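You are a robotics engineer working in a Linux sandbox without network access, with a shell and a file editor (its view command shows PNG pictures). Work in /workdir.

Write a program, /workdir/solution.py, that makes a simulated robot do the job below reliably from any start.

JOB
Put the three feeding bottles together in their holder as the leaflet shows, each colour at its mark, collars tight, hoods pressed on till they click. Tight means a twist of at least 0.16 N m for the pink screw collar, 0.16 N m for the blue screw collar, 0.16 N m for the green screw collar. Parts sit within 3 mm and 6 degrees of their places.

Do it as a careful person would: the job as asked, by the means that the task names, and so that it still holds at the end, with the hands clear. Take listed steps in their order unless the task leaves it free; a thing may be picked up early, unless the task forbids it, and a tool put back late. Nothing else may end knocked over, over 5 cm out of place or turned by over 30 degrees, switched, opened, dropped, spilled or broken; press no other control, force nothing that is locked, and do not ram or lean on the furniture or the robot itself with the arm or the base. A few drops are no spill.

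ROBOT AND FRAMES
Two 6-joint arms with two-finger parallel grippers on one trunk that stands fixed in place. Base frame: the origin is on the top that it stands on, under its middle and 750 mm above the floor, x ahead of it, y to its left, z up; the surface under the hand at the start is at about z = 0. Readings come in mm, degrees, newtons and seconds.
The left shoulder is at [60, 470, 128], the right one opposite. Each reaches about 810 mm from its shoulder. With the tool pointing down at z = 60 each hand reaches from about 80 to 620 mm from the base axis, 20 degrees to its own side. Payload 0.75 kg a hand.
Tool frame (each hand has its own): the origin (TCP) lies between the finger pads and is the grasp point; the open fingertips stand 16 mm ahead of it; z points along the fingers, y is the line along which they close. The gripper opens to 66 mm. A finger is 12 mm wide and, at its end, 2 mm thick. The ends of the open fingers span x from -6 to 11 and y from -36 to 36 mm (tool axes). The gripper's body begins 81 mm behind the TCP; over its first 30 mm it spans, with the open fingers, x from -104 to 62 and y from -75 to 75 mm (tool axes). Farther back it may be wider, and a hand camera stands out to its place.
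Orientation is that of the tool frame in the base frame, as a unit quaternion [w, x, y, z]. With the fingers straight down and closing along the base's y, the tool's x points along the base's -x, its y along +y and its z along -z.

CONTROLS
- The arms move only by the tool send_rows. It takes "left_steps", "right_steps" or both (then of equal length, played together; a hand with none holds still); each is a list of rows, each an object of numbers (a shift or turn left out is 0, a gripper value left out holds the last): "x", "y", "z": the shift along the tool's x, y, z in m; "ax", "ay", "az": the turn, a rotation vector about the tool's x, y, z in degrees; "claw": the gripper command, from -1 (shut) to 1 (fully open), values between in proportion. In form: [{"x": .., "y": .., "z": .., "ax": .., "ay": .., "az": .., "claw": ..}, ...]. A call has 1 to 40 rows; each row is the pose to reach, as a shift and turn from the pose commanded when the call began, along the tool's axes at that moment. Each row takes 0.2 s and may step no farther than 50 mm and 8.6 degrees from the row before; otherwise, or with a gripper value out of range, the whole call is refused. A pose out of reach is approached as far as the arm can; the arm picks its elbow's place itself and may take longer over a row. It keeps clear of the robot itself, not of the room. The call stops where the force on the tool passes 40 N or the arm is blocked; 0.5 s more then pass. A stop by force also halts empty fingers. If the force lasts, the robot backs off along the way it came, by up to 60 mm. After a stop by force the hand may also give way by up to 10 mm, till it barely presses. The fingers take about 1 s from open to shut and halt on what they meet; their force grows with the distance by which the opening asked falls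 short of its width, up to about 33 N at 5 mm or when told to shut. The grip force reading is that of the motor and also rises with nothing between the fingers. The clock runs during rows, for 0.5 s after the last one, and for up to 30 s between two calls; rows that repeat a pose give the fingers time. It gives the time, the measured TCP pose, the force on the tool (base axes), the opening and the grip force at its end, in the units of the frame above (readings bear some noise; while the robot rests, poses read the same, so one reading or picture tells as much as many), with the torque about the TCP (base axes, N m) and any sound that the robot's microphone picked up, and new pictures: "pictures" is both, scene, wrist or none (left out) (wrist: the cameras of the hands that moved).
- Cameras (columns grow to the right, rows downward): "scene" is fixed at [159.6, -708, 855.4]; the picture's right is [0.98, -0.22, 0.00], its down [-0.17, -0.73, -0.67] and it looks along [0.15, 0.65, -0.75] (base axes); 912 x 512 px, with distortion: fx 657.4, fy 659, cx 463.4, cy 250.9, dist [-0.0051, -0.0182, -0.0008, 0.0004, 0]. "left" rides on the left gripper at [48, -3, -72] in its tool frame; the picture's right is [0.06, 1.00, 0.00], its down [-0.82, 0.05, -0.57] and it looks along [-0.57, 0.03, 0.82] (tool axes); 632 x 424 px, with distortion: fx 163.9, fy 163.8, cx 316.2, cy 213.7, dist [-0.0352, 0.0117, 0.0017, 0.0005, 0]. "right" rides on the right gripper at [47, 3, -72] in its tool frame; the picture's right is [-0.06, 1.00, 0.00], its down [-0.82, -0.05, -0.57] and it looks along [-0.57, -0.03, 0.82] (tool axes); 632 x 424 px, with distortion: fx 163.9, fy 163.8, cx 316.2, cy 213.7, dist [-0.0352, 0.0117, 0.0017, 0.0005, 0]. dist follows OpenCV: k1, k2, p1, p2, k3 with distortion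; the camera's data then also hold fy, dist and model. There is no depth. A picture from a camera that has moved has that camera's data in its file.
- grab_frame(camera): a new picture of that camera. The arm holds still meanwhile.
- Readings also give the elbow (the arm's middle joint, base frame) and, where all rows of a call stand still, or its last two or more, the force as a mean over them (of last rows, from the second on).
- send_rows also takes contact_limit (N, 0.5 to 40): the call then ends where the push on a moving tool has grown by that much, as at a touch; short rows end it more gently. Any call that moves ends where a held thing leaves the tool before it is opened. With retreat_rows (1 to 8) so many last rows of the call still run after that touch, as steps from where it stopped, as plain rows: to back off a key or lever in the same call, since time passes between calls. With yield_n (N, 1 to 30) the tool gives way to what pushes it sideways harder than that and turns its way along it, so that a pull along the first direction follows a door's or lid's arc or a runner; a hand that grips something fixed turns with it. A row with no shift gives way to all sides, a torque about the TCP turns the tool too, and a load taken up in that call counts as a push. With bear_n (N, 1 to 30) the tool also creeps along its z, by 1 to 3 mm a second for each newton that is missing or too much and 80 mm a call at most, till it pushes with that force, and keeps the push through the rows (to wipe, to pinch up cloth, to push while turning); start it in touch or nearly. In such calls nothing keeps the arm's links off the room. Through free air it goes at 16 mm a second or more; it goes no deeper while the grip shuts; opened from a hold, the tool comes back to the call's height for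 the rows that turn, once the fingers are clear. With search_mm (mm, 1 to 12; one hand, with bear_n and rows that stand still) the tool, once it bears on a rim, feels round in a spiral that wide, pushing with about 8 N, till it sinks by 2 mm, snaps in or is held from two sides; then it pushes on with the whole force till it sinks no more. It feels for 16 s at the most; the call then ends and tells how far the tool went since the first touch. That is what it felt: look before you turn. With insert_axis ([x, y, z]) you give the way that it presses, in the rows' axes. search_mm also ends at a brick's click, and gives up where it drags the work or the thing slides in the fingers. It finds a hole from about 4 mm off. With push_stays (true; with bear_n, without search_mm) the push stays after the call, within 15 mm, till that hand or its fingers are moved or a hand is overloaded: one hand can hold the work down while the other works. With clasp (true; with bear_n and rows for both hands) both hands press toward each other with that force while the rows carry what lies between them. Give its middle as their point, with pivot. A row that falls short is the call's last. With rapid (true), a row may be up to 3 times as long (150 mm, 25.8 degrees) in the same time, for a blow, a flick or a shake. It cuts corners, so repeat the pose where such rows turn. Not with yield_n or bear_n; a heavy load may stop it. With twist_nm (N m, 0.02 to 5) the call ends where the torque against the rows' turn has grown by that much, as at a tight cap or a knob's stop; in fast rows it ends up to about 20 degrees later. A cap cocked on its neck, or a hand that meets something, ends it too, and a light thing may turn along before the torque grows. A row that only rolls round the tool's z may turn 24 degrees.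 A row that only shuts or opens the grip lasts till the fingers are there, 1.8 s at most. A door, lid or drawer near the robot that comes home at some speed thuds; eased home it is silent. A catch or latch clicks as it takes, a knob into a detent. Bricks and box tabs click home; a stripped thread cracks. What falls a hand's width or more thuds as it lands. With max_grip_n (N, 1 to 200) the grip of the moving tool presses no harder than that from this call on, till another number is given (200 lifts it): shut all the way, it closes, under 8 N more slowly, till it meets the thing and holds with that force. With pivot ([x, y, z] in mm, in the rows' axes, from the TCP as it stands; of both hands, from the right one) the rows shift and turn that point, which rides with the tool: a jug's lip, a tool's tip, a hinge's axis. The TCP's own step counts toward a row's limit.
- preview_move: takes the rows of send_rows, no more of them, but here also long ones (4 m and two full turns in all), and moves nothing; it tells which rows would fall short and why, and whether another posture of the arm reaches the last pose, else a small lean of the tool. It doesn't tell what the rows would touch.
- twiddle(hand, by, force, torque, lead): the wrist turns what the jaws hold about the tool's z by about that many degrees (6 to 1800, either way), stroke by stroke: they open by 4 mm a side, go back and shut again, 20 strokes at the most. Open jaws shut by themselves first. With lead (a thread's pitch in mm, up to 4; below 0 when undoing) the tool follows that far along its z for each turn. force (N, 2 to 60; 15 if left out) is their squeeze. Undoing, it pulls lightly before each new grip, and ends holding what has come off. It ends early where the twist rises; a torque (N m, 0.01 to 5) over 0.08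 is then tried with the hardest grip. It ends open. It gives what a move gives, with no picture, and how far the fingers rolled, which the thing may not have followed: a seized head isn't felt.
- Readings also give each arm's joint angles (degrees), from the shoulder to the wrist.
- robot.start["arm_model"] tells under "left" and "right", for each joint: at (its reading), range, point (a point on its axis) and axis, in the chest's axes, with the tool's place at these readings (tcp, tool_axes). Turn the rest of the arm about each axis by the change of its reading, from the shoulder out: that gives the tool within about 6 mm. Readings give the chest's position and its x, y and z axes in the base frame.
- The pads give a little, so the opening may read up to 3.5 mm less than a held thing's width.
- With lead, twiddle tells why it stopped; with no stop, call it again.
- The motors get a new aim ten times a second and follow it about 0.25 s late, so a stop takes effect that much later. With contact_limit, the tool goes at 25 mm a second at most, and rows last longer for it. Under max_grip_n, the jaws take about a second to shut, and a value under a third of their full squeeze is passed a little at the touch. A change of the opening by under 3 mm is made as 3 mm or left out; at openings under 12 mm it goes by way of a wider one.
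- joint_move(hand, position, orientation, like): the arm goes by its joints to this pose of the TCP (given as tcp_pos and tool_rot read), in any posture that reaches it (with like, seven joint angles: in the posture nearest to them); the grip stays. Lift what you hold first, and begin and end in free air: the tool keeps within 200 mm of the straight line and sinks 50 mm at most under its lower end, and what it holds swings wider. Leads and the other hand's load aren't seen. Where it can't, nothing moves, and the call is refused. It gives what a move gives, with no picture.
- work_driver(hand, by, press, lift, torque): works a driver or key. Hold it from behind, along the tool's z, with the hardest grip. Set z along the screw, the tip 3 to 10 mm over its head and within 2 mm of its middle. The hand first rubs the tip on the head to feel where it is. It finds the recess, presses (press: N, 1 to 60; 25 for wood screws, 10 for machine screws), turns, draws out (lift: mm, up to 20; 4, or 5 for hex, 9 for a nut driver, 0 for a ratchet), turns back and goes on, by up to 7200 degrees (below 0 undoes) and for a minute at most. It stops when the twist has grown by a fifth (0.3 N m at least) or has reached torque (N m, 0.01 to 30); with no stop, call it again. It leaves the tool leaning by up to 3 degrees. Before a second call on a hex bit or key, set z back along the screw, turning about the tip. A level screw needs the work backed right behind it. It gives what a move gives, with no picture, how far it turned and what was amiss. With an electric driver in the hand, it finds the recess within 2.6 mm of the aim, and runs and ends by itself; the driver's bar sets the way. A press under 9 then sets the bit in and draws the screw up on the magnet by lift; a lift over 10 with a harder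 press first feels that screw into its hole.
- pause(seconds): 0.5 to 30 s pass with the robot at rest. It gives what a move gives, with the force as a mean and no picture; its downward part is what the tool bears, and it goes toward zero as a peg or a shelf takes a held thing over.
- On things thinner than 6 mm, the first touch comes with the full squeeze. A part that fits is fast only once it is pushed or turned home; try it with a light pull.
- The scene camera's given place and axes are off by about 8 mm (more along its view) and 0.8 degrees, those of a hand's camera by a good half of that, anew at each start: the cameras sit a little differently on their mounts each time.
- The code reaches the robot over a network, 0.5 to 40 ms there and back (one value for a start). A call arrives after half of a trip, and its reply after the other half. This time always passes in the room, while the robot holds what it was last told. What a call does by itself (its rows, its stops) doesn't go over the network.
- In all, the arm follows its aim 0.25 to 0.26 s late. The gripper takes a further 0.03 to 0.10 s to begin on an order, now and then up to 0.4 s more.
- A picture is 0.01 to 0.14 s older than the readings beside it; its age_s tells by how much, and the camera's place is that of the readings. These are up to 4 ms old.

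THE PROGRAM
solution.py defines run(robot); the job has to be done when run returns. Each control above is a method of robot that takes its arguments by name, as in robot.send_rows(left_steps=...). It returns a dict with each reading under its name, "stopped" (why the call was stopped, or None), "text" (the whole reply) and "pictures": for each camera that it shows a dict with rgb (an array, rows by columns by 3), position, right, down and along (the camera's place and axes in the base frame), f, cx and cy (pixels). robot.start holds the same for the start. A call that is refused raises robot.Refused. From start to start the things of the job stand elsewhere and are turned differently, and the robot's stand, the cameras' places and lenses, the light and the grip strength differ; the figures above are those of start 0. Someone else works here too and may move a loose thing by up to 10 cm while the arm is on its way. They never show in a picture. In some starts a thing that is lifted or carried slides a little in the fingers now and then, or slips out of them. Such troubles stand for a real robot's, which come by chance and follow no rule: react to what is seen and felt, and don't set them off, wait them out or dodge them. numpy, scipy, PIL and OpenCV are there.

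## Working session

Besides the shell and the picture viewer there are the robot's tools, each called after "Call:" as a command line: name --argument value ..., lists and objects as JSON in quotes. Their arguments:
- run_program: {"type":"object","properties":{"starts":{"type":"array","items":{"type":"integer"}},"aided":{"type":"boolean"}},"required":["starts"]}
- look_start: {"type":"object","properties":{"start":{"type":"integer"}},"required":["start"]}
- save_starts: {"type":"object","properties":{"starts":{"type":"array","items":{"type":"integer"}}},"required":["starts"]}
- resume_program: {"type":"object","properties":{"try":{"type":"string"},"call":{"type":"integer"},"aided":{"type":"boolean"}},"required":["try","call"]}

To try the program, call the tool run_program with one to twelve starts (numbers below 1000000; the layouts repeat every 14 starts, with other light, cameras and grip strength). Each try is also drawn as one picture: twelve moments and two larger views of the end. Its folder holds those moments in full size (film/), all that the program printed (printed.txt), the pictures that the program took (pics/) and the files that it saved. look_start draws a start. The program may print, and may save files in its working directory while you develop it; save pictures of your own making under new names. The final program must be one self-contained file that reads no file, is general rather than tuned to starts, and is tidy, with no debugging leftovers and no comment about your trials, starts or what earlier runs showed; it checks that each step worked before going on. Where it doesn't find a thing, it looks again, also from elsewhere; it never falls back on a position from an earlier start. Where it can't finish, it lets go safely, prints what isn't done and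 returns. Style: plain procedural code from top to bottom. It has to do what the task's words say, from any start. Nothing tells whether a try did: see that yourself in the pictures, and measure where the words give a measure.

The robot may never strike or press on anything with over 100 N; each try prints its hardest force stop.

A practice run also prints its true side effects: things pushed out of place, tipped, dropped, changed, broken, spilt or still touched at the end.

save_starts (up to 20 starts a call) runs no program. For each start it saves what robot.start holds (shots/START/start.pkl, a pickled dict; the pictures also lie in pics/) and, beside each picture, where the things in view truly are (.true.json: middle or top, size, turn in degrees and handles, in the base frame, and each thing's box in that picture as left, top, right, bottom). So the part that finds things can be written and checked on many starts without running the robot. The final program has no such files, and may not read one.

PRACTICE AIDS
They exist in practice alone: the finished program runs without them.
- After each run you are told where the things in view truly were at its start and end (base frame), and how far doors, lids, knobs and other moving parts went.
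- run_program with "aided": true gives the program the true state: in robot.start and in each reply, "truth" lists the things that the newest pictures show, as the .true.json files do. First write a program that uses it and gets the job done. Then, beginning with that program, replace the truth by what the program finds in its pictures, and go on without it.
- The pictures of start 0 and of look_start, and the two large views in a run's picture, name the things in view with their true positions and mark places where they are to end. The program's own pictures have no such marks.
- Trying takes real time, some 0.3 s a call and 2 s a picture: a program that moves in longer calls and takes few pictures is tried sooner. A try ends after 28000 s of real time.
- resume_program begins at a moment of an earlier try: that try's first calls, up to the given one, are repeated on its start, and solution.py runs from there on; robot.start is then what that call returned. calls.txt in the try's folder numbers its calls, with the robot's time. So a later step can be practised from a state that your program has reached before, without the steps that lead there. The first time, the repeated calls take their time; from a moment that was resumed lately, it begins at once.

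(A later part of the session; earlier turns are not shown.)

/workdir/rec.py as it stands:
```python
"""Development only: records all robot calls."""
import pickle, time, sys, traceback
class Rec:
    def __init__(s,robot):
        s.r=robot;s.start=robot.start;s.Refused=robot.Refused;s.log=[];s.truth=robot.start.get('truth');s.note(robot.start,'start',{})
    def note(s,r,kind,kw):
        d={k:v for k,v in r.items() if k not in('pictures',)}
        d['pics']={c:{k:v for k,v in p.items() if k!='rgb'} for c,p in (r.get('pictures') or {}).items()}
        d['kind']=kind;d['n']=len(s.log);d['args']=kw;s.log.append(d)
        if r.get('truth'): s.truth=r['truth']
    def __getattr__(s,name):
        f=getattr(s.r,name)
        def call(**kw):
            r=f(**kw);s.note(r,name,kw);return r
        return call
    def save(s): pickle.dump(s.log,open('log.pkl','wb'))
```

```bash
cd /workdir; ls -la . src runs cache; cat dev.py; cat solution.py
```

```text
.:
total 348
drwxr-xr-x 10 agent agent   4096 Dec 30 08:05 .
drwxr-xr-x 22 root  root    4096 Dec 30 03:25 ..
drwxr-xr-x  2 agent agent   4096 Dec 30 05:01 __pycache__
drwxr-xr-x  2 agent agent   4096 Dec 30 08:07 cache
-rw-r--r--  1 agent agent   5036 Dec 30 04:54 calib1.py
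-rw-r--r--  1 agent agent   2858 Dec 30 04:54 calib2.py
-rw-r--r--  1 agent agent    710 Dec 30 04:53 data.py
-rw-r--r--  1 agent agent    455 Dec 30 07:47 dev.py
-rw-r--r--  1 agent agent   2002 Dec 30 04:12 dev0.py
-rw-r--r--  1 agent agent   1468 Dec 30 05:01 exp1.py
-rw-r--r--  1 agent agent    700 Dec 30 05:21 fing.py
-rw-r--r--  1 agent agent   2671 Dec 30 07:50 fitfing.py
-rw-r--r--  1 agent agent   7386 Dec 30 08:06 fitprof.py
-rw-r--r--  1 agent agent    983 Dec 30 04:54 kin.py
-rw-r--r--  1 agent agent    668 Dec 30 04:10 kin0.py
-rw-r--r--  1 agent agent    724 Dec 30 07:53 o1.txt
-rw-r--r--  1 agent agent    719 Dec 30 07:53 o2.txt
-rw-r--r--  1 agent agent   4202 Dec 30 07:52 off.py
drwxr-xr-x  2 agent agent   4096 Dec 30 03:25 pics
-rw-r--r--  1 agent agent 196602 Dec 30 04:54 poses004.pkl
-rw-r--r--  1 agent agent    776 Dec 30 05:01 rec.py
-rw-r--r--  1 agent agent    865 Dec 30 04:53 rect.py
drwxr-xr-x 15 agent agent   4096 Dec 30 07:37 runs
-rw-r--r--  1 agent agent   1217 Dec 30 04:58 sag.py
-rw-r--r--  1 agent agent   1061 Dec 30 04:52 sheet.py
drwxr-xr-x 16 agent agent   4096 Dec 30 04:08 shots
-rw-r--r--  1 agent agent   2054 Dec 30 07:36 solution.py
drwxr-xr-x  2 agent agent   4096 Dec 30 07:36 src
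drwxr-xr-x  3 agent agent   4096 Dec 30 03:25 start0
-rw-r--r--  1 agent agent   1125 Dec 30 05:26 t1.py
-rw-r--r--  1 agent agent    602 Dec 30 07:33 t2.py
-rw-r--r--  1 agent agent    180 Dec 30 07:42 t3.py
-rw-r--r--  1 agent agent    288 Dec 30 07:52 t4.py
-rw-r--r--  1 agent agent    966 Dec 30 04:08 truthtab.py
drwxr-xr-x  2 agent agent   4096 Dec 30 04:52 view
-rw-r--r--  1 agent agent   3213 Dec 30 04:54 vis0.py

cache:
total 124
drwxr-xr-x  2 agent agent  4096 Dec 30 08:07 .
drwxr-xr-x 10 agent agent  4096 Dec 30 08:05 ..
-rw-r--r--  1 agent agent 15730 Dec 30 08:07 004.pkl
-rw-r--r--  1 agent agent  9250 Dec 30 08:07 004_parts.pkl
-rw-r--r--  1 agent agent 13048 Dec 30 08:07 012_start11.pkl
-rw-r--r--  1 agent agent  8686 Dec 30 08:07 012_start11_parts.pkl
-rw-r--r--  1 agent agent 12922 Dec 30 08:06 012_start2.pkl
-rw-r--r--  1 agent agent  8686 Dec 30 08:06 012_start2_parts.pkl
-rw-r--r--  1 agent agent 13954 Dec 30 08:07 012_start4.pkl
-rw-r--r--  1 agent agent  8686 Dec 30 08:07 012_start4_parts.pkl
-rw-r--r--  1 agent agent  1175 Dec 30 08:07 prof.pkl

runs:
total 60
drwxr-xr-x 15 agent agent 4096 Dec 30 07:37 .
drwxr-xr-x 10 agent agent 4096 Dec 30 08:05 ..
drwxr-xr-x  3 agent agent 4096 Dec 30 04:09 002_start6
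drwxr-xr-x  4 agent agent 4096 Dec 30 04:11 003_start6
drwxr-xr-x  4 agent agent 4096 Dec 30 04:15 004_start6
drwxr-xr-x  4 agent agent 4096 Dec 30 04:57 005_start6
drwxr-xr-x  4 agent agent 4096 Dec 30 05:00 006_start6
drwxr-xr-x  4 agent agent 4096 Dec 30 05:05 007_start6
drwxr-xr-x  4 agent agent 4096 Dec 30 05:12 008_start6
drwxr-xr-x  4 agent agent 4096 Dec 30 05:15 009_start6
drwxr-xr-x  4 agent agent 4096 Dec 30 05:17 010_start6
drwxr-xr-x  4 agent agent 4096 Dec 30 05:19 011_start6
drwxr-xr-x  4 agent agent 4096 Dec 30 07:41 012_start11
drwxr-xr-x  4 agent agent 4096 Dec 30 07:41 012_start2
drwxr-xr-x  4 agent agent 4096 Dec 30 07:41 012_start4

src:
total 60
drwxr-xr-x  2 agent agent  4096 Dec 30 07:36 .
drwxr-xr-x 10 agent agent  4096 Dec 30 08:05 ..
-rw-r--r--  1 agent agent  8887 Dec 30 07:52 a_motion.py
-rw-r--r--  1 agent agent 19563 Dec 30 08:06 b_vision.py
-rw-r--r--  1 agent agent 13653 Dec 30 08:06 c_find.py
-rw-r--r--  1 agent agent  1348 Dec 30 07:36 d_survey.py
import sys, glob, time, pickle, traceback
sys.path.insert(0,'/workdir')
for _f in sorted(glob.glob('/workdir/src/*.py')): exec(compile(open(_f).read(),_f,'exec'))
from rec import Rec
np.set_printoptions(precision=2,suppress=True,linewidth=200)
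def P(*a): print('[%d %.0fs]'%(len(robot.log)-1,reading['time']),*a,flush=True)
def brief(t): return '%s %s %s t%.1f s%.2f %.2f'%(t['kind'],t['colour'],t['place'],tilt_of(t),t.get('support',0),t.get('score',0))
exec(open('/workdir/dev.py').read())
def snap(hand,spot,heading,lean,height,opening=66):
    pose=looking_at(hand,np.array(spot,float),heading,lean,height)
    if joints_for(hand,*pose) is None: P('no reach');return
    p=tool_pose(hand)
    up=pose[0].copy();up[2]=max(170,up[2])
    if joints_for(hand,up,pose[1]) is None: up[2]=pose[0][2]
    swing_to(hand,up,pose[1],opening=opening);move(hand,*pose);robot.grab_frame(camera=hand)
    if up[2]>pose[0][2]: move(hand,up,pose[1])
def run(r):
    set_up(Rec(r));t0=time.time()
    try:
        views=[];lm=[]
        park('right')
        for s in STATIONS: survey_station('left',s,views,lm)
        park('left')
        survey_station('right',STATIONS[0],views,lm)
        for v in views: sight(v,lm,8)
        calibrate(views,lm)
        for h in HANDS: P(h,arms[h]['offsets'],arms[h]['mount_error'])
        holder=[t for t in lm if t['kind']=='holder']
        parts=find_parts(views,SORTS,holder)
        for t in holder+parts: P(brief(t))
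        P('real',time.time()-t0)
        for kind in('collar','hood','teat'):
            t=min([t for t in parts if t['kind']==kind],key=lambda t:t['place'][1])
            snap('right',middle_of(t),90,0,85)
            snap('right',middle_of(t)-[0,0,0],90,35,75)
        swing_to('right',np.array([300,-200,230.]),downward(90))
        swing_to('right',*looking_at('right',np.array([300,60,200.]),90,55,270))
        for yaw,o in((0,66),(-90,66),(-90,0),(-180,30)):
            swing_to('left',np.array([300,80,190.]),downward(yaw),opening=o);grip('left',o,rows=2);robot.grab_frame(camera='right')
        park('right');park('left')
        for t in parts:
            if t['kind']=='tube' and tilt_of(t)>30:
                a=t['rot'][:,2];h=np.degrees(np.arctan2(a[1],a[0]))
                for d in(0,90,180,270): snap('left',middle_of(t),wrap(h+d),0,145,30)
        snap('left',[250,445,20],90,0,150,10);snap('left',[250,445,20],-90,0,150,45)
        P('real',time.time()-t0)
    except Exception: traceback.print_exc(file=sys.stdout)
    robot.save()
```

```bash
cd /workdir; cat src/a_motion.py
```

```text
import cv2
import numpy as np
from scipy.spatial.transform import Rotation

HANDS = ('left', 'right')
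UP = np.array([0.0, 0.0, 1.0])
DOWN = np.diag([-1.0, 1.0, -1.0])
FULL_OPENING = 66.0

# The arm at zero readings: the step to each joint (mm), then to the TCP.
LINKS = np.array([[0, 0, 0], [0, 0, 0], [59.55, 0, 300], [0, 0, 200], [0, 0, 100], [0, 0, 104.7], [0, 0, 95.1]], float)
JOINT_LOW = np.array([-170, -100, 12, -170, -100, -170.0])
JOINT_HIGH = np.array([170, 66, 172, 170, 122, 170.0])
FRICTION = np.array([0.08, 0.42, 0.38, 0.15, 0.18, 0.15])

robot = None
reading = {}
arms = {}


# ---------------------------------------------------------------- geometry

def turn(vector):
    """Rotation matrix of a rotation vector given in degrees."""
    return cv2.Rodrigues(np.radians(np.asarray(vector, float)))[0]


def turn_vector(matrix):
    return Rotation.from_matrix(matrix).as_rotvec(degrees=True)


def unit(vector):
    return vector / np.maximum(np.linalg.norm(vector, axis=-1, keepdims=True), 1e-9)


def length(vector):
    return float(np.linalg.norm(vector))


def wrap(angle):
    return (angle + 180.0) % 360.0 - 180.0


def ramp(value, zero, one):
    return np.clip((value - zero) / (one - zero), 0.0, 1.0)


def swing(a, b):
    """The shortest rotation that takes direction a to direction b."""
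    axis = np.cross(a, b)
    if length(axis) < 1e-9:
        return np.eye(3) if a @ b > 0 else turn(180 * unit(np.cross(a, [0.3, 0.9, 0.1])))
    return turn(unit(axis) * np.degrees(np.arctan2(length(axis), a @ b)))


def angle_between(a, b):
    return float(np.degrees(np.arctan2(length(np.cross(a, b)), a @ b)))


def downward(yaw):
    """Tool straight down, its camera looking along the given heading."""
    return turn([0, 0, yaw]) @ DOWN


def yaw_of(rot):
    return float(np.degrees(np.arctan2(-rot[0, 1], rot[1, 1])))


# ---------------------------------------------------------------- kinematics

def chain(hand, q):
    """TCP position and rotation, and each joint's point and axis."""
    arm = arms[hand]
    place, rot, points, axes = arm['shoulder'], np.eye(3), [], []
    for k, axis in enumerate(arm['axes']):
        place = place + rot @ LINKS[k]
        points.append(place)
        axes.append(rot @ axis)
        rot = rot @ turn(axis * q[k])
    return place + rot @ LINKS[6], rot, np.array(points), np.array(axes)


def solve_joints(hand, place, rot):
    """Joint angles (elbow up, wrist bent down) for a TCP pose; None if out of reach."""
    arm = arms[hand]
    side = arm['axes'][0][2]
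    wrist = place - rot[:, 2] * (LINKS[5, 2] + LINKS[6, 2]) - arm['shoulder']
    upper, fore = length(LINKS[2]), LINKS[3, 2] + LINKS[4, 2]
    bend = (wrist @ wrist - upper ** 2 - fore ** 2) / (2 * upper * fore)
    if abs(bend) > 0.9995:
        return None
    bend = np.arccos(bend)
    kink = np.arctan2(LINKS[2, 0], LINKS[2, 2])
    lean = np.arctan2(np.hypot(wrist[0], wrist[1]), wrist[2]) - np.arctan2(fore * np.sin(bend), upper + fore * np.cos(bend))
    pan, shoulder, elbow = np.degrees([np.arctan2(wrist[1], wrist[0]), lean - kink, bend + kink])
    local = (turn([0, 0, pan]) @ turn([0, shoulder + elbow, 0])).T @ rot
    twist, pitch, roll = np.degrees([np.arctan2(local[1, 2], local[0, 2]), np.arccos(np.clip(local[2, 2], -1, 1)),
                                     np.arctan2(local[2, 1], -local[2, 0])])
    return np.array([side * pan, shoulder, elbow, side * twist, pitch, side * roll])


def joints_for(hand, place, rot):
    """The readings at which the calibrated TCP has this pose; None if it can't."""
    q = solve_joints(hand, np.asarray(place, float), rot)
    if q is None:
        return None
    q = q - arms[hand]['offsets']
    return q if np.all((q > JOINT_LOW) & (q < JOINT_HIGH)) and q[4] > 8 and abs(q[3]) < 120 else None


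def read_pose(hand, state):
    w, x, y, z = state[hand + '_tool_rot']
    return np.array(state[hand + '_tcp_pos'], float), Rotation.from_quat([x, y, z, w]).as_matrix()


def read_joints(hand, state):
    """Joint readings, refined by the TCP reading, which has finer steps."""
    q = np.delete(np.array(state[hand + '_joint angles'], float), 2)
    fine = solve_joints(hand, *read_pose(hand, state))
    return fine if fine is not None and np.abs(fine - q).max() < 0.3 else q


def tool_pose(hand):
    """Where the tool truly is, by the calibration."""
    return chain(hand, read_joints(hand, reading) + arms[hand]['offsets'])[:2]


# ---------------------------------------------------------------- motion

def lead(q, rubbing):
    """How far the joints' aim has to be ahead of them, against sag and friction."""
    stretch = ramp(q[1], -15.0, 35.0)
    sag = np.array([0, 0.15 + 0.75 * stretch, -0.6, 0, 1.2, 0])
    return rubbing * FRICTION * [1, 1 + 0.4 * stretch, 1, 1, 1, 1] - sag


def row_between(start, end):
    shift = start[1].T @ (end[0] - start[0]) / 1000
    return dict(zip(('x', 'y', 'z', 'ax', 'ay', 'az'), map(float, np.r_[shift, turn_vector(start[1].T @ end[1])])))


def send(hand, rows, **options):
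    result = robot.send_rows(**{hand + '_steps': rows}, **options)
    reading.update(result)
    return result


def path_to(start, end, step, spin=6.0):
    shift, rotation = end[0] - start[0], turn_vector(end[1] @ start[1].T)
    count = int(max(1, np.ceil(length(shift) / step), np.ceil(length(rotation) / spin)))
    return [(start[0] + shift * k / count, turn(rotation * k / count) @ start[1]) for k in range(1, count + 1)]


def claw_for(opening):
    return float(np.clip(2 * opening / FULL_OPENING - 1, -1, 1))


def follow(hand, poses, opening=None, **options):
    """Run the tool through these poses, one row each. Gives why it was stopped, or None."""
    arm = arms[hand]
    targets = [joints_for(hand, *pose) for pose in poses]
    if any(q is None for q in targets):
        raise Trouble('the %s hand cannot reach %s' % (hand, np.round(poses[-1][0])))
    while targets:
        before = read_joints(hand, reading)
        origin = chain(hand, before + lead(before, arm['rubbing']))[:2]
        last, rows = origin, []
        while targets and len(rows) < 36:
            q = targets.pop(0)
            arm['rubbing'] = np.clip(arm['rubbing'] + (q - before) / 0.12, -1, 1)
            aim = chain(hand, q + lead(q, arm['rubbing']))[:2]
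            rows += [row_between(origin, pose) for pose in path_to(last, aim, 48.0, 8.3)]
            before, last = q, aim
        if opening is not None:
            rows[0]['claw'] = claw_for(opening)
        stopped = send(hand, rows, **options)['stopped']
        if stopped:
            arm['rubbing'] = np.zeros(6)
            return stopped
    return None


def move(hand, place, rot, step=35.0, **options):
    return follow(hand, path_to(tool_pose(hand), (np.asarray(place, float), rot), step), **options)


def swing_to(hand, place, rot, **options):
    """Go straight to a pose, turning the way round that the wrist allows."""
    start, first = tool_pose(hand)[0], read_joints(hand, reading)
    last = joints_for(hand, place, rot)
    if last is None:
        raise Trouble('the %s hand cannot reach %s' % (hand, np.round(place)))
    count = int(max(1, np.ceil(length(place - start) / 40), np.ceil(np.abs(last - first).max() / 7.5)))
    poses = []
    for share in np.arange(1, count + 1) / count:
        between = chain(hand, first + share * (last - first) + arms[hand]['offsets'])
        straight = start + share * (place - start)
        poses.append(between[:2] if joints_for(hand, straight, between[1]) is None else (straight, between[1]))
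    return follow(hand, poses, **options)


def settle(hand, place, rot, within=0.8, tries=4):
    """Correct the tool's pose until it is within so many mm of the aim."""
    for _ in range(tries):
        now = tool_pose(hand)
        miss = now[0] - place
        if length(miss * [1, 1, 0.6]) < within and length(turn_vector(now[1] @ rot.T)) < within:
            return
        move(hand, place, rot)


def grip(hand, opening, force=200, rows=1):
    send(hand, [{'claw': claw_for(opening)}] * rows, max_grip_n=force)
    return reading[hand + '_grip_width']


class Trouble(Exception):
    pass


def set_up(the_robot):
    global robot
    robot = the_robot
    reading.clear()
    reading.update(robot.start)
    for hand in HANDS:
        model = robot.start['arm_model'][hand]
        side = np.sign(model['axis'][0][2])
        axes = np.array([[0, 0, side], [0, 1, 0], [0, 1, 0], [0, 0, side], [0, 1, 0], [0, 0, side]], float)
        arms[hand] = {'shoulder': np.array(robot.start['chest position']) + model['point'][1], 'axes': axes,
                      'offsets': np.zeros(6), 'rubbing': np.zeros(6), 'whites': []}
        mount = compose(invert(read_pose(hand, robot.start)), camera_reading(robot.start['pictures'][hand]))
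        arms[hand].update(read_mount=mount, mount=mount, mount_error=np.zeros(6), fingers=None)
```

```bash
cd /workdir; cat src/b_vision.py
```

```text
# ---------------------------------------------------------------- what the things look like

COLOURS = ('pink', 'blue', 'green')
# For each tint: its hues (middle, half width, fading) and the saturations from which it begins and fully counts.
TINTS = {'pink': (332, 17, 14, 0.10, 0.19), 'blue': (209, 16, 13, 0.10, 0.19), 'green': (137, 24, 19, 0.10, 0.19),
         'pale pink': (335, 28, 12, 0.035, 0.08), 'pale blue': (215, 28, 20, 0.05, 0.11), 'pale green': (126, 42, 18, 0.035, 0.08),
         'amber': (39, 7, 6, 0.22, 0.35), 'cream': (53, 8, 6, 0.08, 0.16)}

# Outlines (radius, height) of the round parts, from the axis at the foot round the outside to the top.
PROFILES = {
    'bottle': [(0, 0), (22, 0), (25.6, 4.5), (25.6, 85.5), (24, 91), (19.7, 98.5), (19.7, 112), (16.2, 112), (16.2, 98), (0, 98)],
    'tube': [(0, 0), (3, 0), (4.9, 1.7), (4.9, 45.5), (15.8, 55.2), (15.8, 60), (19.5, 60), (19.5, 62), (8, 62), (8, 69.5), (5.6, 74), (0, 74)],
    'teat': [(0, 20), (11, 10), (12, 0), (19.3, 0), (19.3, 2.2), (14.2, 2.2), (14.2, 11), (11.6, 17.5), (5.4, 26), (5.4, 29), (5.8, 34.5),
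             (4.8, 38), (0, 39)],
    'collar': [(14.7, 16.5), (21, 16.5), (21, 0), (24.7, 0), (24.7, 17.8), (23.8, 18.8), (20.5, 18.8), (20.5, 24), (19.5, 25), (14.7, 25),
               (14.7, 16.5)],
    'hood': [(0, 38), (20, 20), (21, 0), (23.7, 0), (23.7, 19.3), (22.3, 27.8), (18.8, 36.5), (11, 41.7), (0, 42.5)],
}
HEIGHTS = {kind: max(z for _, z in profile) for kind, profile in PROFILES.items()}
RADII = {kind: max(r for r, _ in profile) for kind, profile in PROFILES.items()}

# The holder in its own frame: x runs from the pink pocket to the green one.
POCKETS = {colour: np.array([82.0 * (k - 1), 6.0, 0.0]) for k, colour in enumerate(COLOURS)}
PLATE, POCKET_INNER, POCKET_OUTER, POCKET_TOP = (125.0, 47.0, 10.2), 26.4, 31.9, 33.0
DISC_RADIUS, MARK_HEIGHT, BAR_OFFSET, BAR_HALF = 22.0, 12.0, -42.0, (24.8, 6.8)

# Edges of the finger on the tool's +y side, y counted from its pad: two points and the way out of the finger.
FINGER_EDGES = [((7.35, 1.05, 16), (12.5, 12.9, -10), (1, 0, 0)), ((7.35, 0.05, 16), (-2.75, 0.05, 16), (0, -1, 0)),
                ((-2.75, 0.05, 16), (-19.6, 4.6, -30), (0, -1, 0))]


# ---------------------------------------------------------------- pictures

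def to_pixels(view, points):
    """Pixels of points given in the camera's frame."""
    lens = view['lens']
    k1, k2, p1, p2, k3 = lens['dist']
    depth = np.maximum(points[..., 2], 1e-3)
    x, y = points[..., 0] / depth, points[..., 1] / depth
    r = np.minimum(x * x + y * y, 12.0)
    scale = 1 + r * (k1 + r * (k2 + r * k3))
    return np.stack([lens['f'] * (x * scale + 2 * p1 * x * y + p2 * (r + 2 * x * x)) + lens['cx'],
                     lens['fy'] * (y * scale + p1 * (r + 2 * y * y) + 2 * p2 * x * y) + lens['cy']], -1)


def project(view, points):
    place, rot = view['camera']
    return to_pixels(view, (points - place) @ rot)


def rays_through(view, pixels):
    lens = view['lens']
    matrix = np.array([[lens['f'], 0, lens['cx']], [0, lens['fy'], lens['cy']], [0, 0, 1]])
    flat = cv2.undistortPointsIter(np.asarray(pixels, float).reshape(-1, 1, 2), matrix, np.array(lens['dist'], float),
                                   None, None, (cv2.TERM_CRITERIA_COUNT, 15, 0)).reshape(-1, 2)
    return unit(np.c_[flat, np.ones(len(flat))] @ view['camera'][1].T)


def at_height(view, ray, height):
    """Where a ray from the camera meets the level of that height."""
    eye = view['camera'][0]
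    return eye + ray * (height - eye[2]) / min(ray[2], -1e-3)


def sample(image, pixels):
    grid = np.clip(pixels, -9, 2000).astype(np.float32).reshape(-1, pixels.shape[-2], 2)
    return cv2.remap(image, grid, None, cv2.INTER_LINEAR, borderMode=cv2.BORDER_REPLICATE).reshape(
        pixels.shape[:-1] + image.shape[2:])


def matching(colours, tint):
    """How well colours fit a tint (0 to 1)."""
    hue, saturation, value = cv2.cvtColor(colours.reshape(1, -1, 3), cv2.COLOR_RGB2HSV).T.reshape((3,) + colours.shape[:-1])
    if tint == 'white':
        return ramp(saturation, 0.25, 0.12) * ramp(value, 0.35, 0.6)
    if tint == 'dark':
        return ramp(value, 0.42, 0.25)
    middle, width, fading, faint, full = TINTS[tint]
    return ramp(np.abs(wrap(hue - middle)), width + fading, width) * ramp(saturation, faint, full) * ramp(value, 0.1, 0.2)


def camera_reading(picture):
    u, _, v = np.linalg.svd(np.array([picture['right'], picture['down'], picture['along']], float).T)
    return np.array(picture['position'], float), u @ v


def compose(outer, inner):
    return outer[0] + outer[1] @ inner[0], outer[1] @ inner[1]


def invert(pose):
    return -pose[1].T @ pose[0], pose[1].T


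def aim_view(view):
    """Work out where the tool and the camera were, by the present calibration."""
    hand, q = view['hand'], view['joints']
    view['tool'] = chain(hand, q + arms[hand]['offsets'])[:2]
    view['camera'] = compose(view['tool'], arms[hand]['mount'])


def finger_mask(view, shape):
    """1 where the hand itself, or the picture's border, hides the scene."""
    mask = np.ones(shape, np.uint8)
    mask[2:-2, 2:-2] = 0
    place, rot = arms[view['hand']]['mount']
    near, far = np.array(FINGER_EDGES[0][:2], float), np.array(FINGER_EDGES[2][:2], float)
    for side in (-1, 1):
        corners = np.array([far[1], far[0], FINGER_EDGES[1][0], near[0], near[1]]) + [0, view['opening'] / 2, 0]
        pixels = to_pixels(view, (corners * [1, side, 1] - place) @ rot)
        border = shape[1] * (side + 1) / 2
        below = pixels[0] + unit(pixels[0] - pixels[1]) * shape[0]
        outline = np.vstack([below, pixels, [border, pixels[-1, 1] + 20], [border, below[1]]])
        cv2.fillPoly(mask, [np.round(outline).astype(np.int32)], 1)
    mask[int(0.8 * shape[0]):] = 1
    return cv2.dilate(mask, np.ones((5, 5), np.uint8))


def make_view(hand, picture, opening):
    """A hand camera's picture, white balanced, with where it was taken from."""
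    image = cv2.GaussianBlur(picture['rgb'].astype(np.float32) / 255, (0, 0), 0.6)
    thin = image[:image.shape[0] // 2:2, ::2].reshape(-1, 3)
    pale = thin[(thin.min(1) > 0.55) & (thin.max(1) < 0.95) & (np.ptp(thin, axis=1) < 0.16 * thin.max(1))]
    if len(pale) > 300:
        bright = pale[pale.sum(1) >= np.median(pale.sum(1))]
        arms[hand]['whites'].append(np.median(bright / bright.mean(1, keepdims=True), axis=0))
    if arms[hand]['whites']:
        image /= np.median(arms[hand]['whites'], axis=0).astype(np.float32)
    tool = compose(camera_reading(picture), invert(arms[hand]['read_mount']))
    q = solve_joints(hand, *tool)
    view = {'hand': hand, 'joints': read_joints(hand, reading) if q is None else q, 'opening': opening, 'image': image,
            'lens': {key: picture[key] for key in ('f', 'fy', 'cx', 'cy', 'dist')}}
    view['mask'] = finger_mask(view, image.shape[:2])
    aim_view(view)
    return view


def look(hand):
    return make_view(hand, robot.grab_frame(camera=hand)['pictures'][hand], reading[hand + '_grip_width'])


# ---------------------------------------------------------------- outlines

def tint_of(thing):
    return {'tube': 'cream', 'teat': 'amber', 'bottle': 'pale %s' % thing['colour']}.get(thing['kind'], thing['colour'])


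def middle_of(thing):
    return thing['place'] + thing['rot'][:, 2] * HEIGHTS.get(thing['kind'], 0) / 2


def crosses(profile, starts, ways, near, far):
    """Which rays (in a round part's frame) meet its surface between the parameters near and far."""
    (r0, z0), (r1, z1) = np.array(profile[:-1], float).T, np.array(profile[1:], float).T
    z1 = np.where(z1 == z0, z0 + 0.01, z1)
    slope = (r1 - r0) / (z1 - z0)
    x, y, z = (starts[:, k:k + 1] for k in range(3))
    dx, dy, dz = (ways[:, k:k + 1] for k in range(3))
    radius, growth = r0 + slope * (z - z0), slope * dz
    a = dx * dx + dy * dy - growth * growth + 1e-12
    b, c = x * dx + y * dy - radius * growth, x * x + y * y - radius * radius
    square = b * b - a * c
    hit = np.zeros(square.shape, bool)
    for sign in (-1, 1):
        s = (-b + sign * np.sqrt(np.abs(square))) / a
        hit |= (square > 0) & (s > near) & (s < far) & ((z + s * dz - z0) * (z + s * dz - z1) <= 0)
    return hit.any(1)


def round_outline(thing, eye):
    """Points on the edges that a round part shows to the eye (all in the part's frame)."""
    profile = np.array(PROFILES[thing['kind']], float)
    runs = np.diff(profile, axis=0)
    faces = unit(np.c_[runs[:, 1], -runs[:, 0]])
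    distance, bearing = max(np.hypot(eye[0], eye[1]), 1e-3), np.arctan2(eye[1], eye[0])
    spots = []
    for k, (radius, height) in enumerate(profile[:-1]):
        if radius > 0:
            around = np.linspace(0, 2 * np.pi, int(np.clip(3 * radius, 20, 64)), endpoint=False)
            toward = np.c_[distance * np.cos(around) - radius, np.full(len(around), eye[2] - height)]
            if faces[k - 1, 0] * faces[k, 1] - faces[k - 1, 1] * faces[k, 0] > 0:
                front = [toward @ faces[k - 1] > 0, toward @ faces[k] > 0]
                sharp = faces[k - 1] @ faces[k] < 0.5
                for a in np.flatnonzero((front[0] != front[1]) | (front[0] & sharp)):
                    spots.append((radius, height, around[a], *unit(faces[k - 1] + faces[k]), 0, 0, front[0][a] == front[1][a]))
        if faces[k, 0] > 0.05:
            cosine = (radius - faces[k, 1] * (eye[2] - height) / faces[k, 0]) / distance
            count = int(np.ceil(length(runs[k]) / 3))
            for share in (np.arange(count) + 0.5) / count if abs(cosine) < 1 else []:
                for side in (-1, 1):
                    spots.append((*(profile[k] + share * runs[k]), side * np.arccos(cosine), *faces[k], *runs[k], 0))
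    radius, height, around, out_r, out_z, run_r, run_z, crease = np.array(spots, float).T
    outward = np.c_[np.cos(around + bearing), np.sin(around + bearing), 0 * around]
    points = outward * radius[:, None] + height[:, None] * UP
    along = np.where((run_z == 0)[:, None], np.cross(UP, outward), outward * run_r[:, None] + run_z[:, None] * UP)
    bulge, sight = outward * out_r[:, None] + out_z[:, None] * UP, unit(eye - points)
    normals = unit(np.cross(along, sight))
    normals *= np.where((normals * bulge).sum(1) < 0, -1, 1)[:, None]
    beside = points + np.where(crease[:, None] > 0, bulge, normals) * 0.4
    keep = ~crosses(profile, beside, sight, 0.0, 1e4)
    inner = (crease > 0) | crosses(profile, beside, sight, -1e4, 0.0)
    return points[keep], normals[keep], np.full(keep.sum(), tint_of(thing)), inner[keep]


def holder_outline(eye):
    """Points on the edges that the holder shows to the eye (all in the holder's frame)."""
    around = np.linspace(0, 2 * np.pi, 32, endpoint=False)
    ring = np.c_[np.cos(around), np.sin(around), 0 * around]
    pieces = []

    def box(middle, half, counts, tint):
        for axis in (0, 1):
            for side in (-1, 1):
                points = np.tile(middle, (counts[axis], 1))
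                points[:, axis] += side * half[axis]
                points[:, 1 - axis] += np.linspace(-1, 1, counts[axis]) * (half[1 - axis] - 5)
                pieces.append((points, np.tile(side * np.eye(3)[axis], (counts[axis], 1)), tint, False))

    box(PLATE[2] * UP, PLATE, (12, 36), 'white')
    for colour, pocket in POCKETS.items():
        box(pocket + [0, BAR_OFFSET, MARK_HEIGHT], BAR_HALF, (3, 9), colour)
        pieces.append((pocket + ring * DISC_RADIUS + MARK_HEIGHT * UP, ring, colour, False))
        pieces.append((pocket + ring * POCKET_INNER + POCKET_TOP * UP, -ring, 'white', True))
        pieces.append((pocket + ring * POCKET_OUTER + POCKET_TOP * UP, ring, 'white', True))
    points, normals = np.vstack([p[0] for p in pieces]), np.vstack([p[1] for p in pieces])
    tints, inner = (np.concatenate([np.full(len(p[0]), p[k]) for p in pieces]) for k in (2, 3))
    sight = unit(eye - points)
    keep = (tints != 'white') | inner | ((sight * normals).sum(1) < 0)
    for pocket in POCKETS.values():
        wall = [(POCKET_OUTER + 2, 12), (POCKET_OUTER + 2, POCKET_TOP), (POCKET_INNER - 1.5, POCKET_TOP), (POCKET_INNER - 1.5, 12)]
        keep &= inner | ~crosses(wall, points - pocket, sight, 0.0, 1e4)
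    sideways = unit(np.cross(np.cross(UP, normals), sight))
    return points[keep], sideways[keep], tints[keep], inner[keep]


def finger_outline(opening, eye):
    """Points on the fingers' edges, in the tool's frame."""
    points, normals = [], []
    for side in (-1, 1):
        for start, end, out in np.array(FINGER_EDGES, float):
            spots = (start + np.linspace(0.2, 0.85, 10)[:, None] * (end - start) + [0, opening / 2, 0]) * [1, side, 1]
            across = unit(np.cross((end - start) * [1, side, 1], eye - spots))
            points.append(spots)
            normals.append(across * np.sign(across @ (out * [1, side, 1]))[:, None])
    points = np.vstack(points)
    return points, np.vstack(normals), np.full(len(points), 'dark'), np.zeros(len(points), bool)


def hidden(points, eye, others):
    """Which points lie behind one of the other parts."""
    behind = np.zeros(len(points), bool)
    sight = unit(eye - points)
    for other in others:
        if other['kind'] in PROFILES:
            offset = middle_of(other) - points
            close = np.linalg.norm(np.cross(offset, sight), axis=1) < np.hypot(HEIGHTS[other['kind']] / 2, 28)
            if close.any():
                fat = [(r + 1.2 * (r > 0), z) for r, z in PROFILES[other['kind']]]
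                behind[close] |= crosses(fat, (points[close] - other['place']) @ other['rot'], sight[close] @ other['rot'], 2.5, 1e4)
    return behind


# ---------------------------------------------------------------- fitting outlines to pictures

def find_edges(view, thing, reach, others=()):
    """For each visible outline point, the three likeliest picture edges within reach (px) across it."""
    eye = view['camera'][0]
    local = (eye - thing['place']) @ thing['rot']
    if thing['kind'] == 'holder':
        points, normals, tints, inner = holder_outline(local)
    elif thing['kind'] == 'fingers':
        points, normals, tints, inner = finger_outline(view['opening'], local)
    else:
        points, normals, tints, inner = round_outline(thing, local)
    points, normals = thing['place'] + points @ thing['rot'].T, normals @ thing['rot'].T
    pixels = project(view, points)
    keep = ((points - eye) @ view['camera'][1][:, 2] > 12) & ~hidden(points, eye, others) & (points[:, 2] > thing.get('sunk', -99))
    keep &= sample(view['mask'], pixels) == 0
    seen = keep[~inner].mean() if (~inner).any() else 0.0
    if reach > 4 or length(local) > 330:
        keep &= ~inner
    if keep.sum() < 8:
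        return None
    points, normals, tints, inner, pixels = (array[keep] for array in (points, normals, tints, inner, pixels))
    slopes = np.stack([project(view, points + 0.01 * step) - pixels for step in np.eye(3)], -1) * 100
    tangent = np.einsum('nij,nj->ni', slopes, np.cross(normals, eye - points))
    across = unit(np.c_[tangent[:, 1], -tangent[:, 0]])
    across *= np.sign(np.einsum('ni,nij,nj->n', across, slopes, normals))[:, None]

    steps = np.arange(-reach - 3, reach + 3.01, 0.5)
    spots = pixels[:, None] + steps[None, :, None] * across[:, None]
    colours = sample(view['image'], spots)
    contrast = np.linalg.norm(np.roll(colours, 2, 1) - np.roll(colours, -2, 1), axis=2)
    match = np.zeros(contrast.shape)
    for tint in set(tints):
        match[tints == tint] = matching(colours[tints == tint], tint)
    strength = contrast / (contrast + 0.08 * (0.3 + colours.max(2)))
    scores = ramp(strength, 0.25, 0.75) * np.roll(match, 4, 1) * np.where(inner[:, None], 0.3, 1 - 0.7 * np.roll(match, -4, 1))
    scores *= (contrast >= np.roll(contrast, 1, 1)) & (contrast > np.roll(contrast, -1, 1)) & (np.abs(steps) <= reach)
    scores *= sample(view['mask'], spots) == 0
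    best, row = np.clip(np.argsort(-scores, axis=1)[:, :3], 1, len(steps) - 2), np.arange(len(pixels))[:, None]
    before, peak, after = (contrast[row, best + k] for k in (-1, 0, 1))
    offsets = steps[best] + np.clip(0.25 * (before - after) / np.minimum(before - 2 * peak + after, -1e-6), -0.25, 0.25)
    pull = np.einsum('ni,nij->nj', across, slopes)
    return {'pixels': pixels, 'offsets': offsets, 'scores': scores[row, best], 'inner': inner, 'seen': seen,
            'jacobian': np.c_[pull, np.radians(np.cross(points - middle_of(thing), pull))]}


def weigh_edges(edges, step, spread):
    """Information and gradient that the edges give on a step (mm, degrees) of the thing, and its support."""
    jacobian = edges['jacobian']
    misses = edges['offsets'] - (jacobian @ step)[:, None]
    weights = edges['scores'] * np.exp(-0.5 * (misses / spread) ** 2)
    weights /= weights.sum(1, keepdims=True) + 0.12
    weight = weights.sum(1)
    miss = (weights * misses).sum(1) / np.maximum(weight, 1e-9)
    outer = ~edges['inner']
    support = weight[outer].mean() if outer.any() else 0.0
    weight = np.where(outer, weight, 0.5 * weight) * min(1.0, 30 / len(weight)) / (0.5 * spread) ** 2
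    # Blur makes a whole outline look a little wider or narrower: leave that out.
    jacobian = np.c_[jacobian, outer]
    information, gradient = jacobian.T @ (jacobian * weight[:, None]), jacobian.T @ (weight * miss)
    share = information[:6, 6] / (information[6, 6] + 1 / 0.25 ** 2)
    return information[:6, :6] - np.outer(share, information[6, :6]), gradient[:6] - share * gradient[6], support


def shifted(thing, step):
    rotation, middle = turn(step[3:]), middle_of(thing)
    return dict(thing, place=middle + step[:3] + rotation @ (thing['place'] - middle), rot=rotation @ thing['rot'])


def difference(thing, other):
    """The step that takes one pose of a thing to another."""
    if thing['kind'] in PROFILES:
        return np.r_[middle_of(other) - middle_of(thing), turn_vector(swing(thing['rot'][:, 2], other['rot'][:, 2]))]
    return np.r_[other['place'] - thing['place'], turn_vector(other['rot'] @ thing['rot'].T)]


def doubt(across, up, tilt, spin=1.0, frame=np.eye(3)):
    """Prior information on a pose, from its standard deviations (mm, degrees) along a frame's axes."""
    both = np.kron(np.eye(2), frame)
    return both @ np.diag(1.0 / np.hstack([np.ones(2) * across, up, np.ones(2) * tilt, spin]) ** 2) @ both.T


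def fit(thing, views, prior, reach=8, others=(), expected=None):
    """Move a thing until its outline lies on the views' edges. The result tells its support (0 to 1)."""
    expected = expected or thing
    stages = [(r, (r / 2, r / 3, r / 4)) for r in (16, 8) if r <= reach] + [(4, (2, 1.4, 1)), (2.5, (0.9, 0.8, 0.8))]
    for radius, spreads in stages:
        found = [edges for edges in (find_edges(view, thing, radius, others) for view in views) if edges]
        if not found:
            return dict(thing, support=0.0, seen=0.0, information=np.zeros((6, 6)))
        step, home = np.zeros(6), difference(thing, expected)
        for spread in spreads:
            terms = [weigh_edges(edges, step, spread) for edges in found]
            information = sum(term[0] for term in terms)
            step += np.linalg.solve(information + prior, sum(term[1] for term in terms) + prior @ (home - step))
        thing = shifted(thing, step)
    seen = np.array([edges['seen'] for edges in found]) + 1e-6
    return dict(thing, support=float(np.average([term[2] for term in terms], weights=seen)), seen=float(seen.max()),
                information=information)
```

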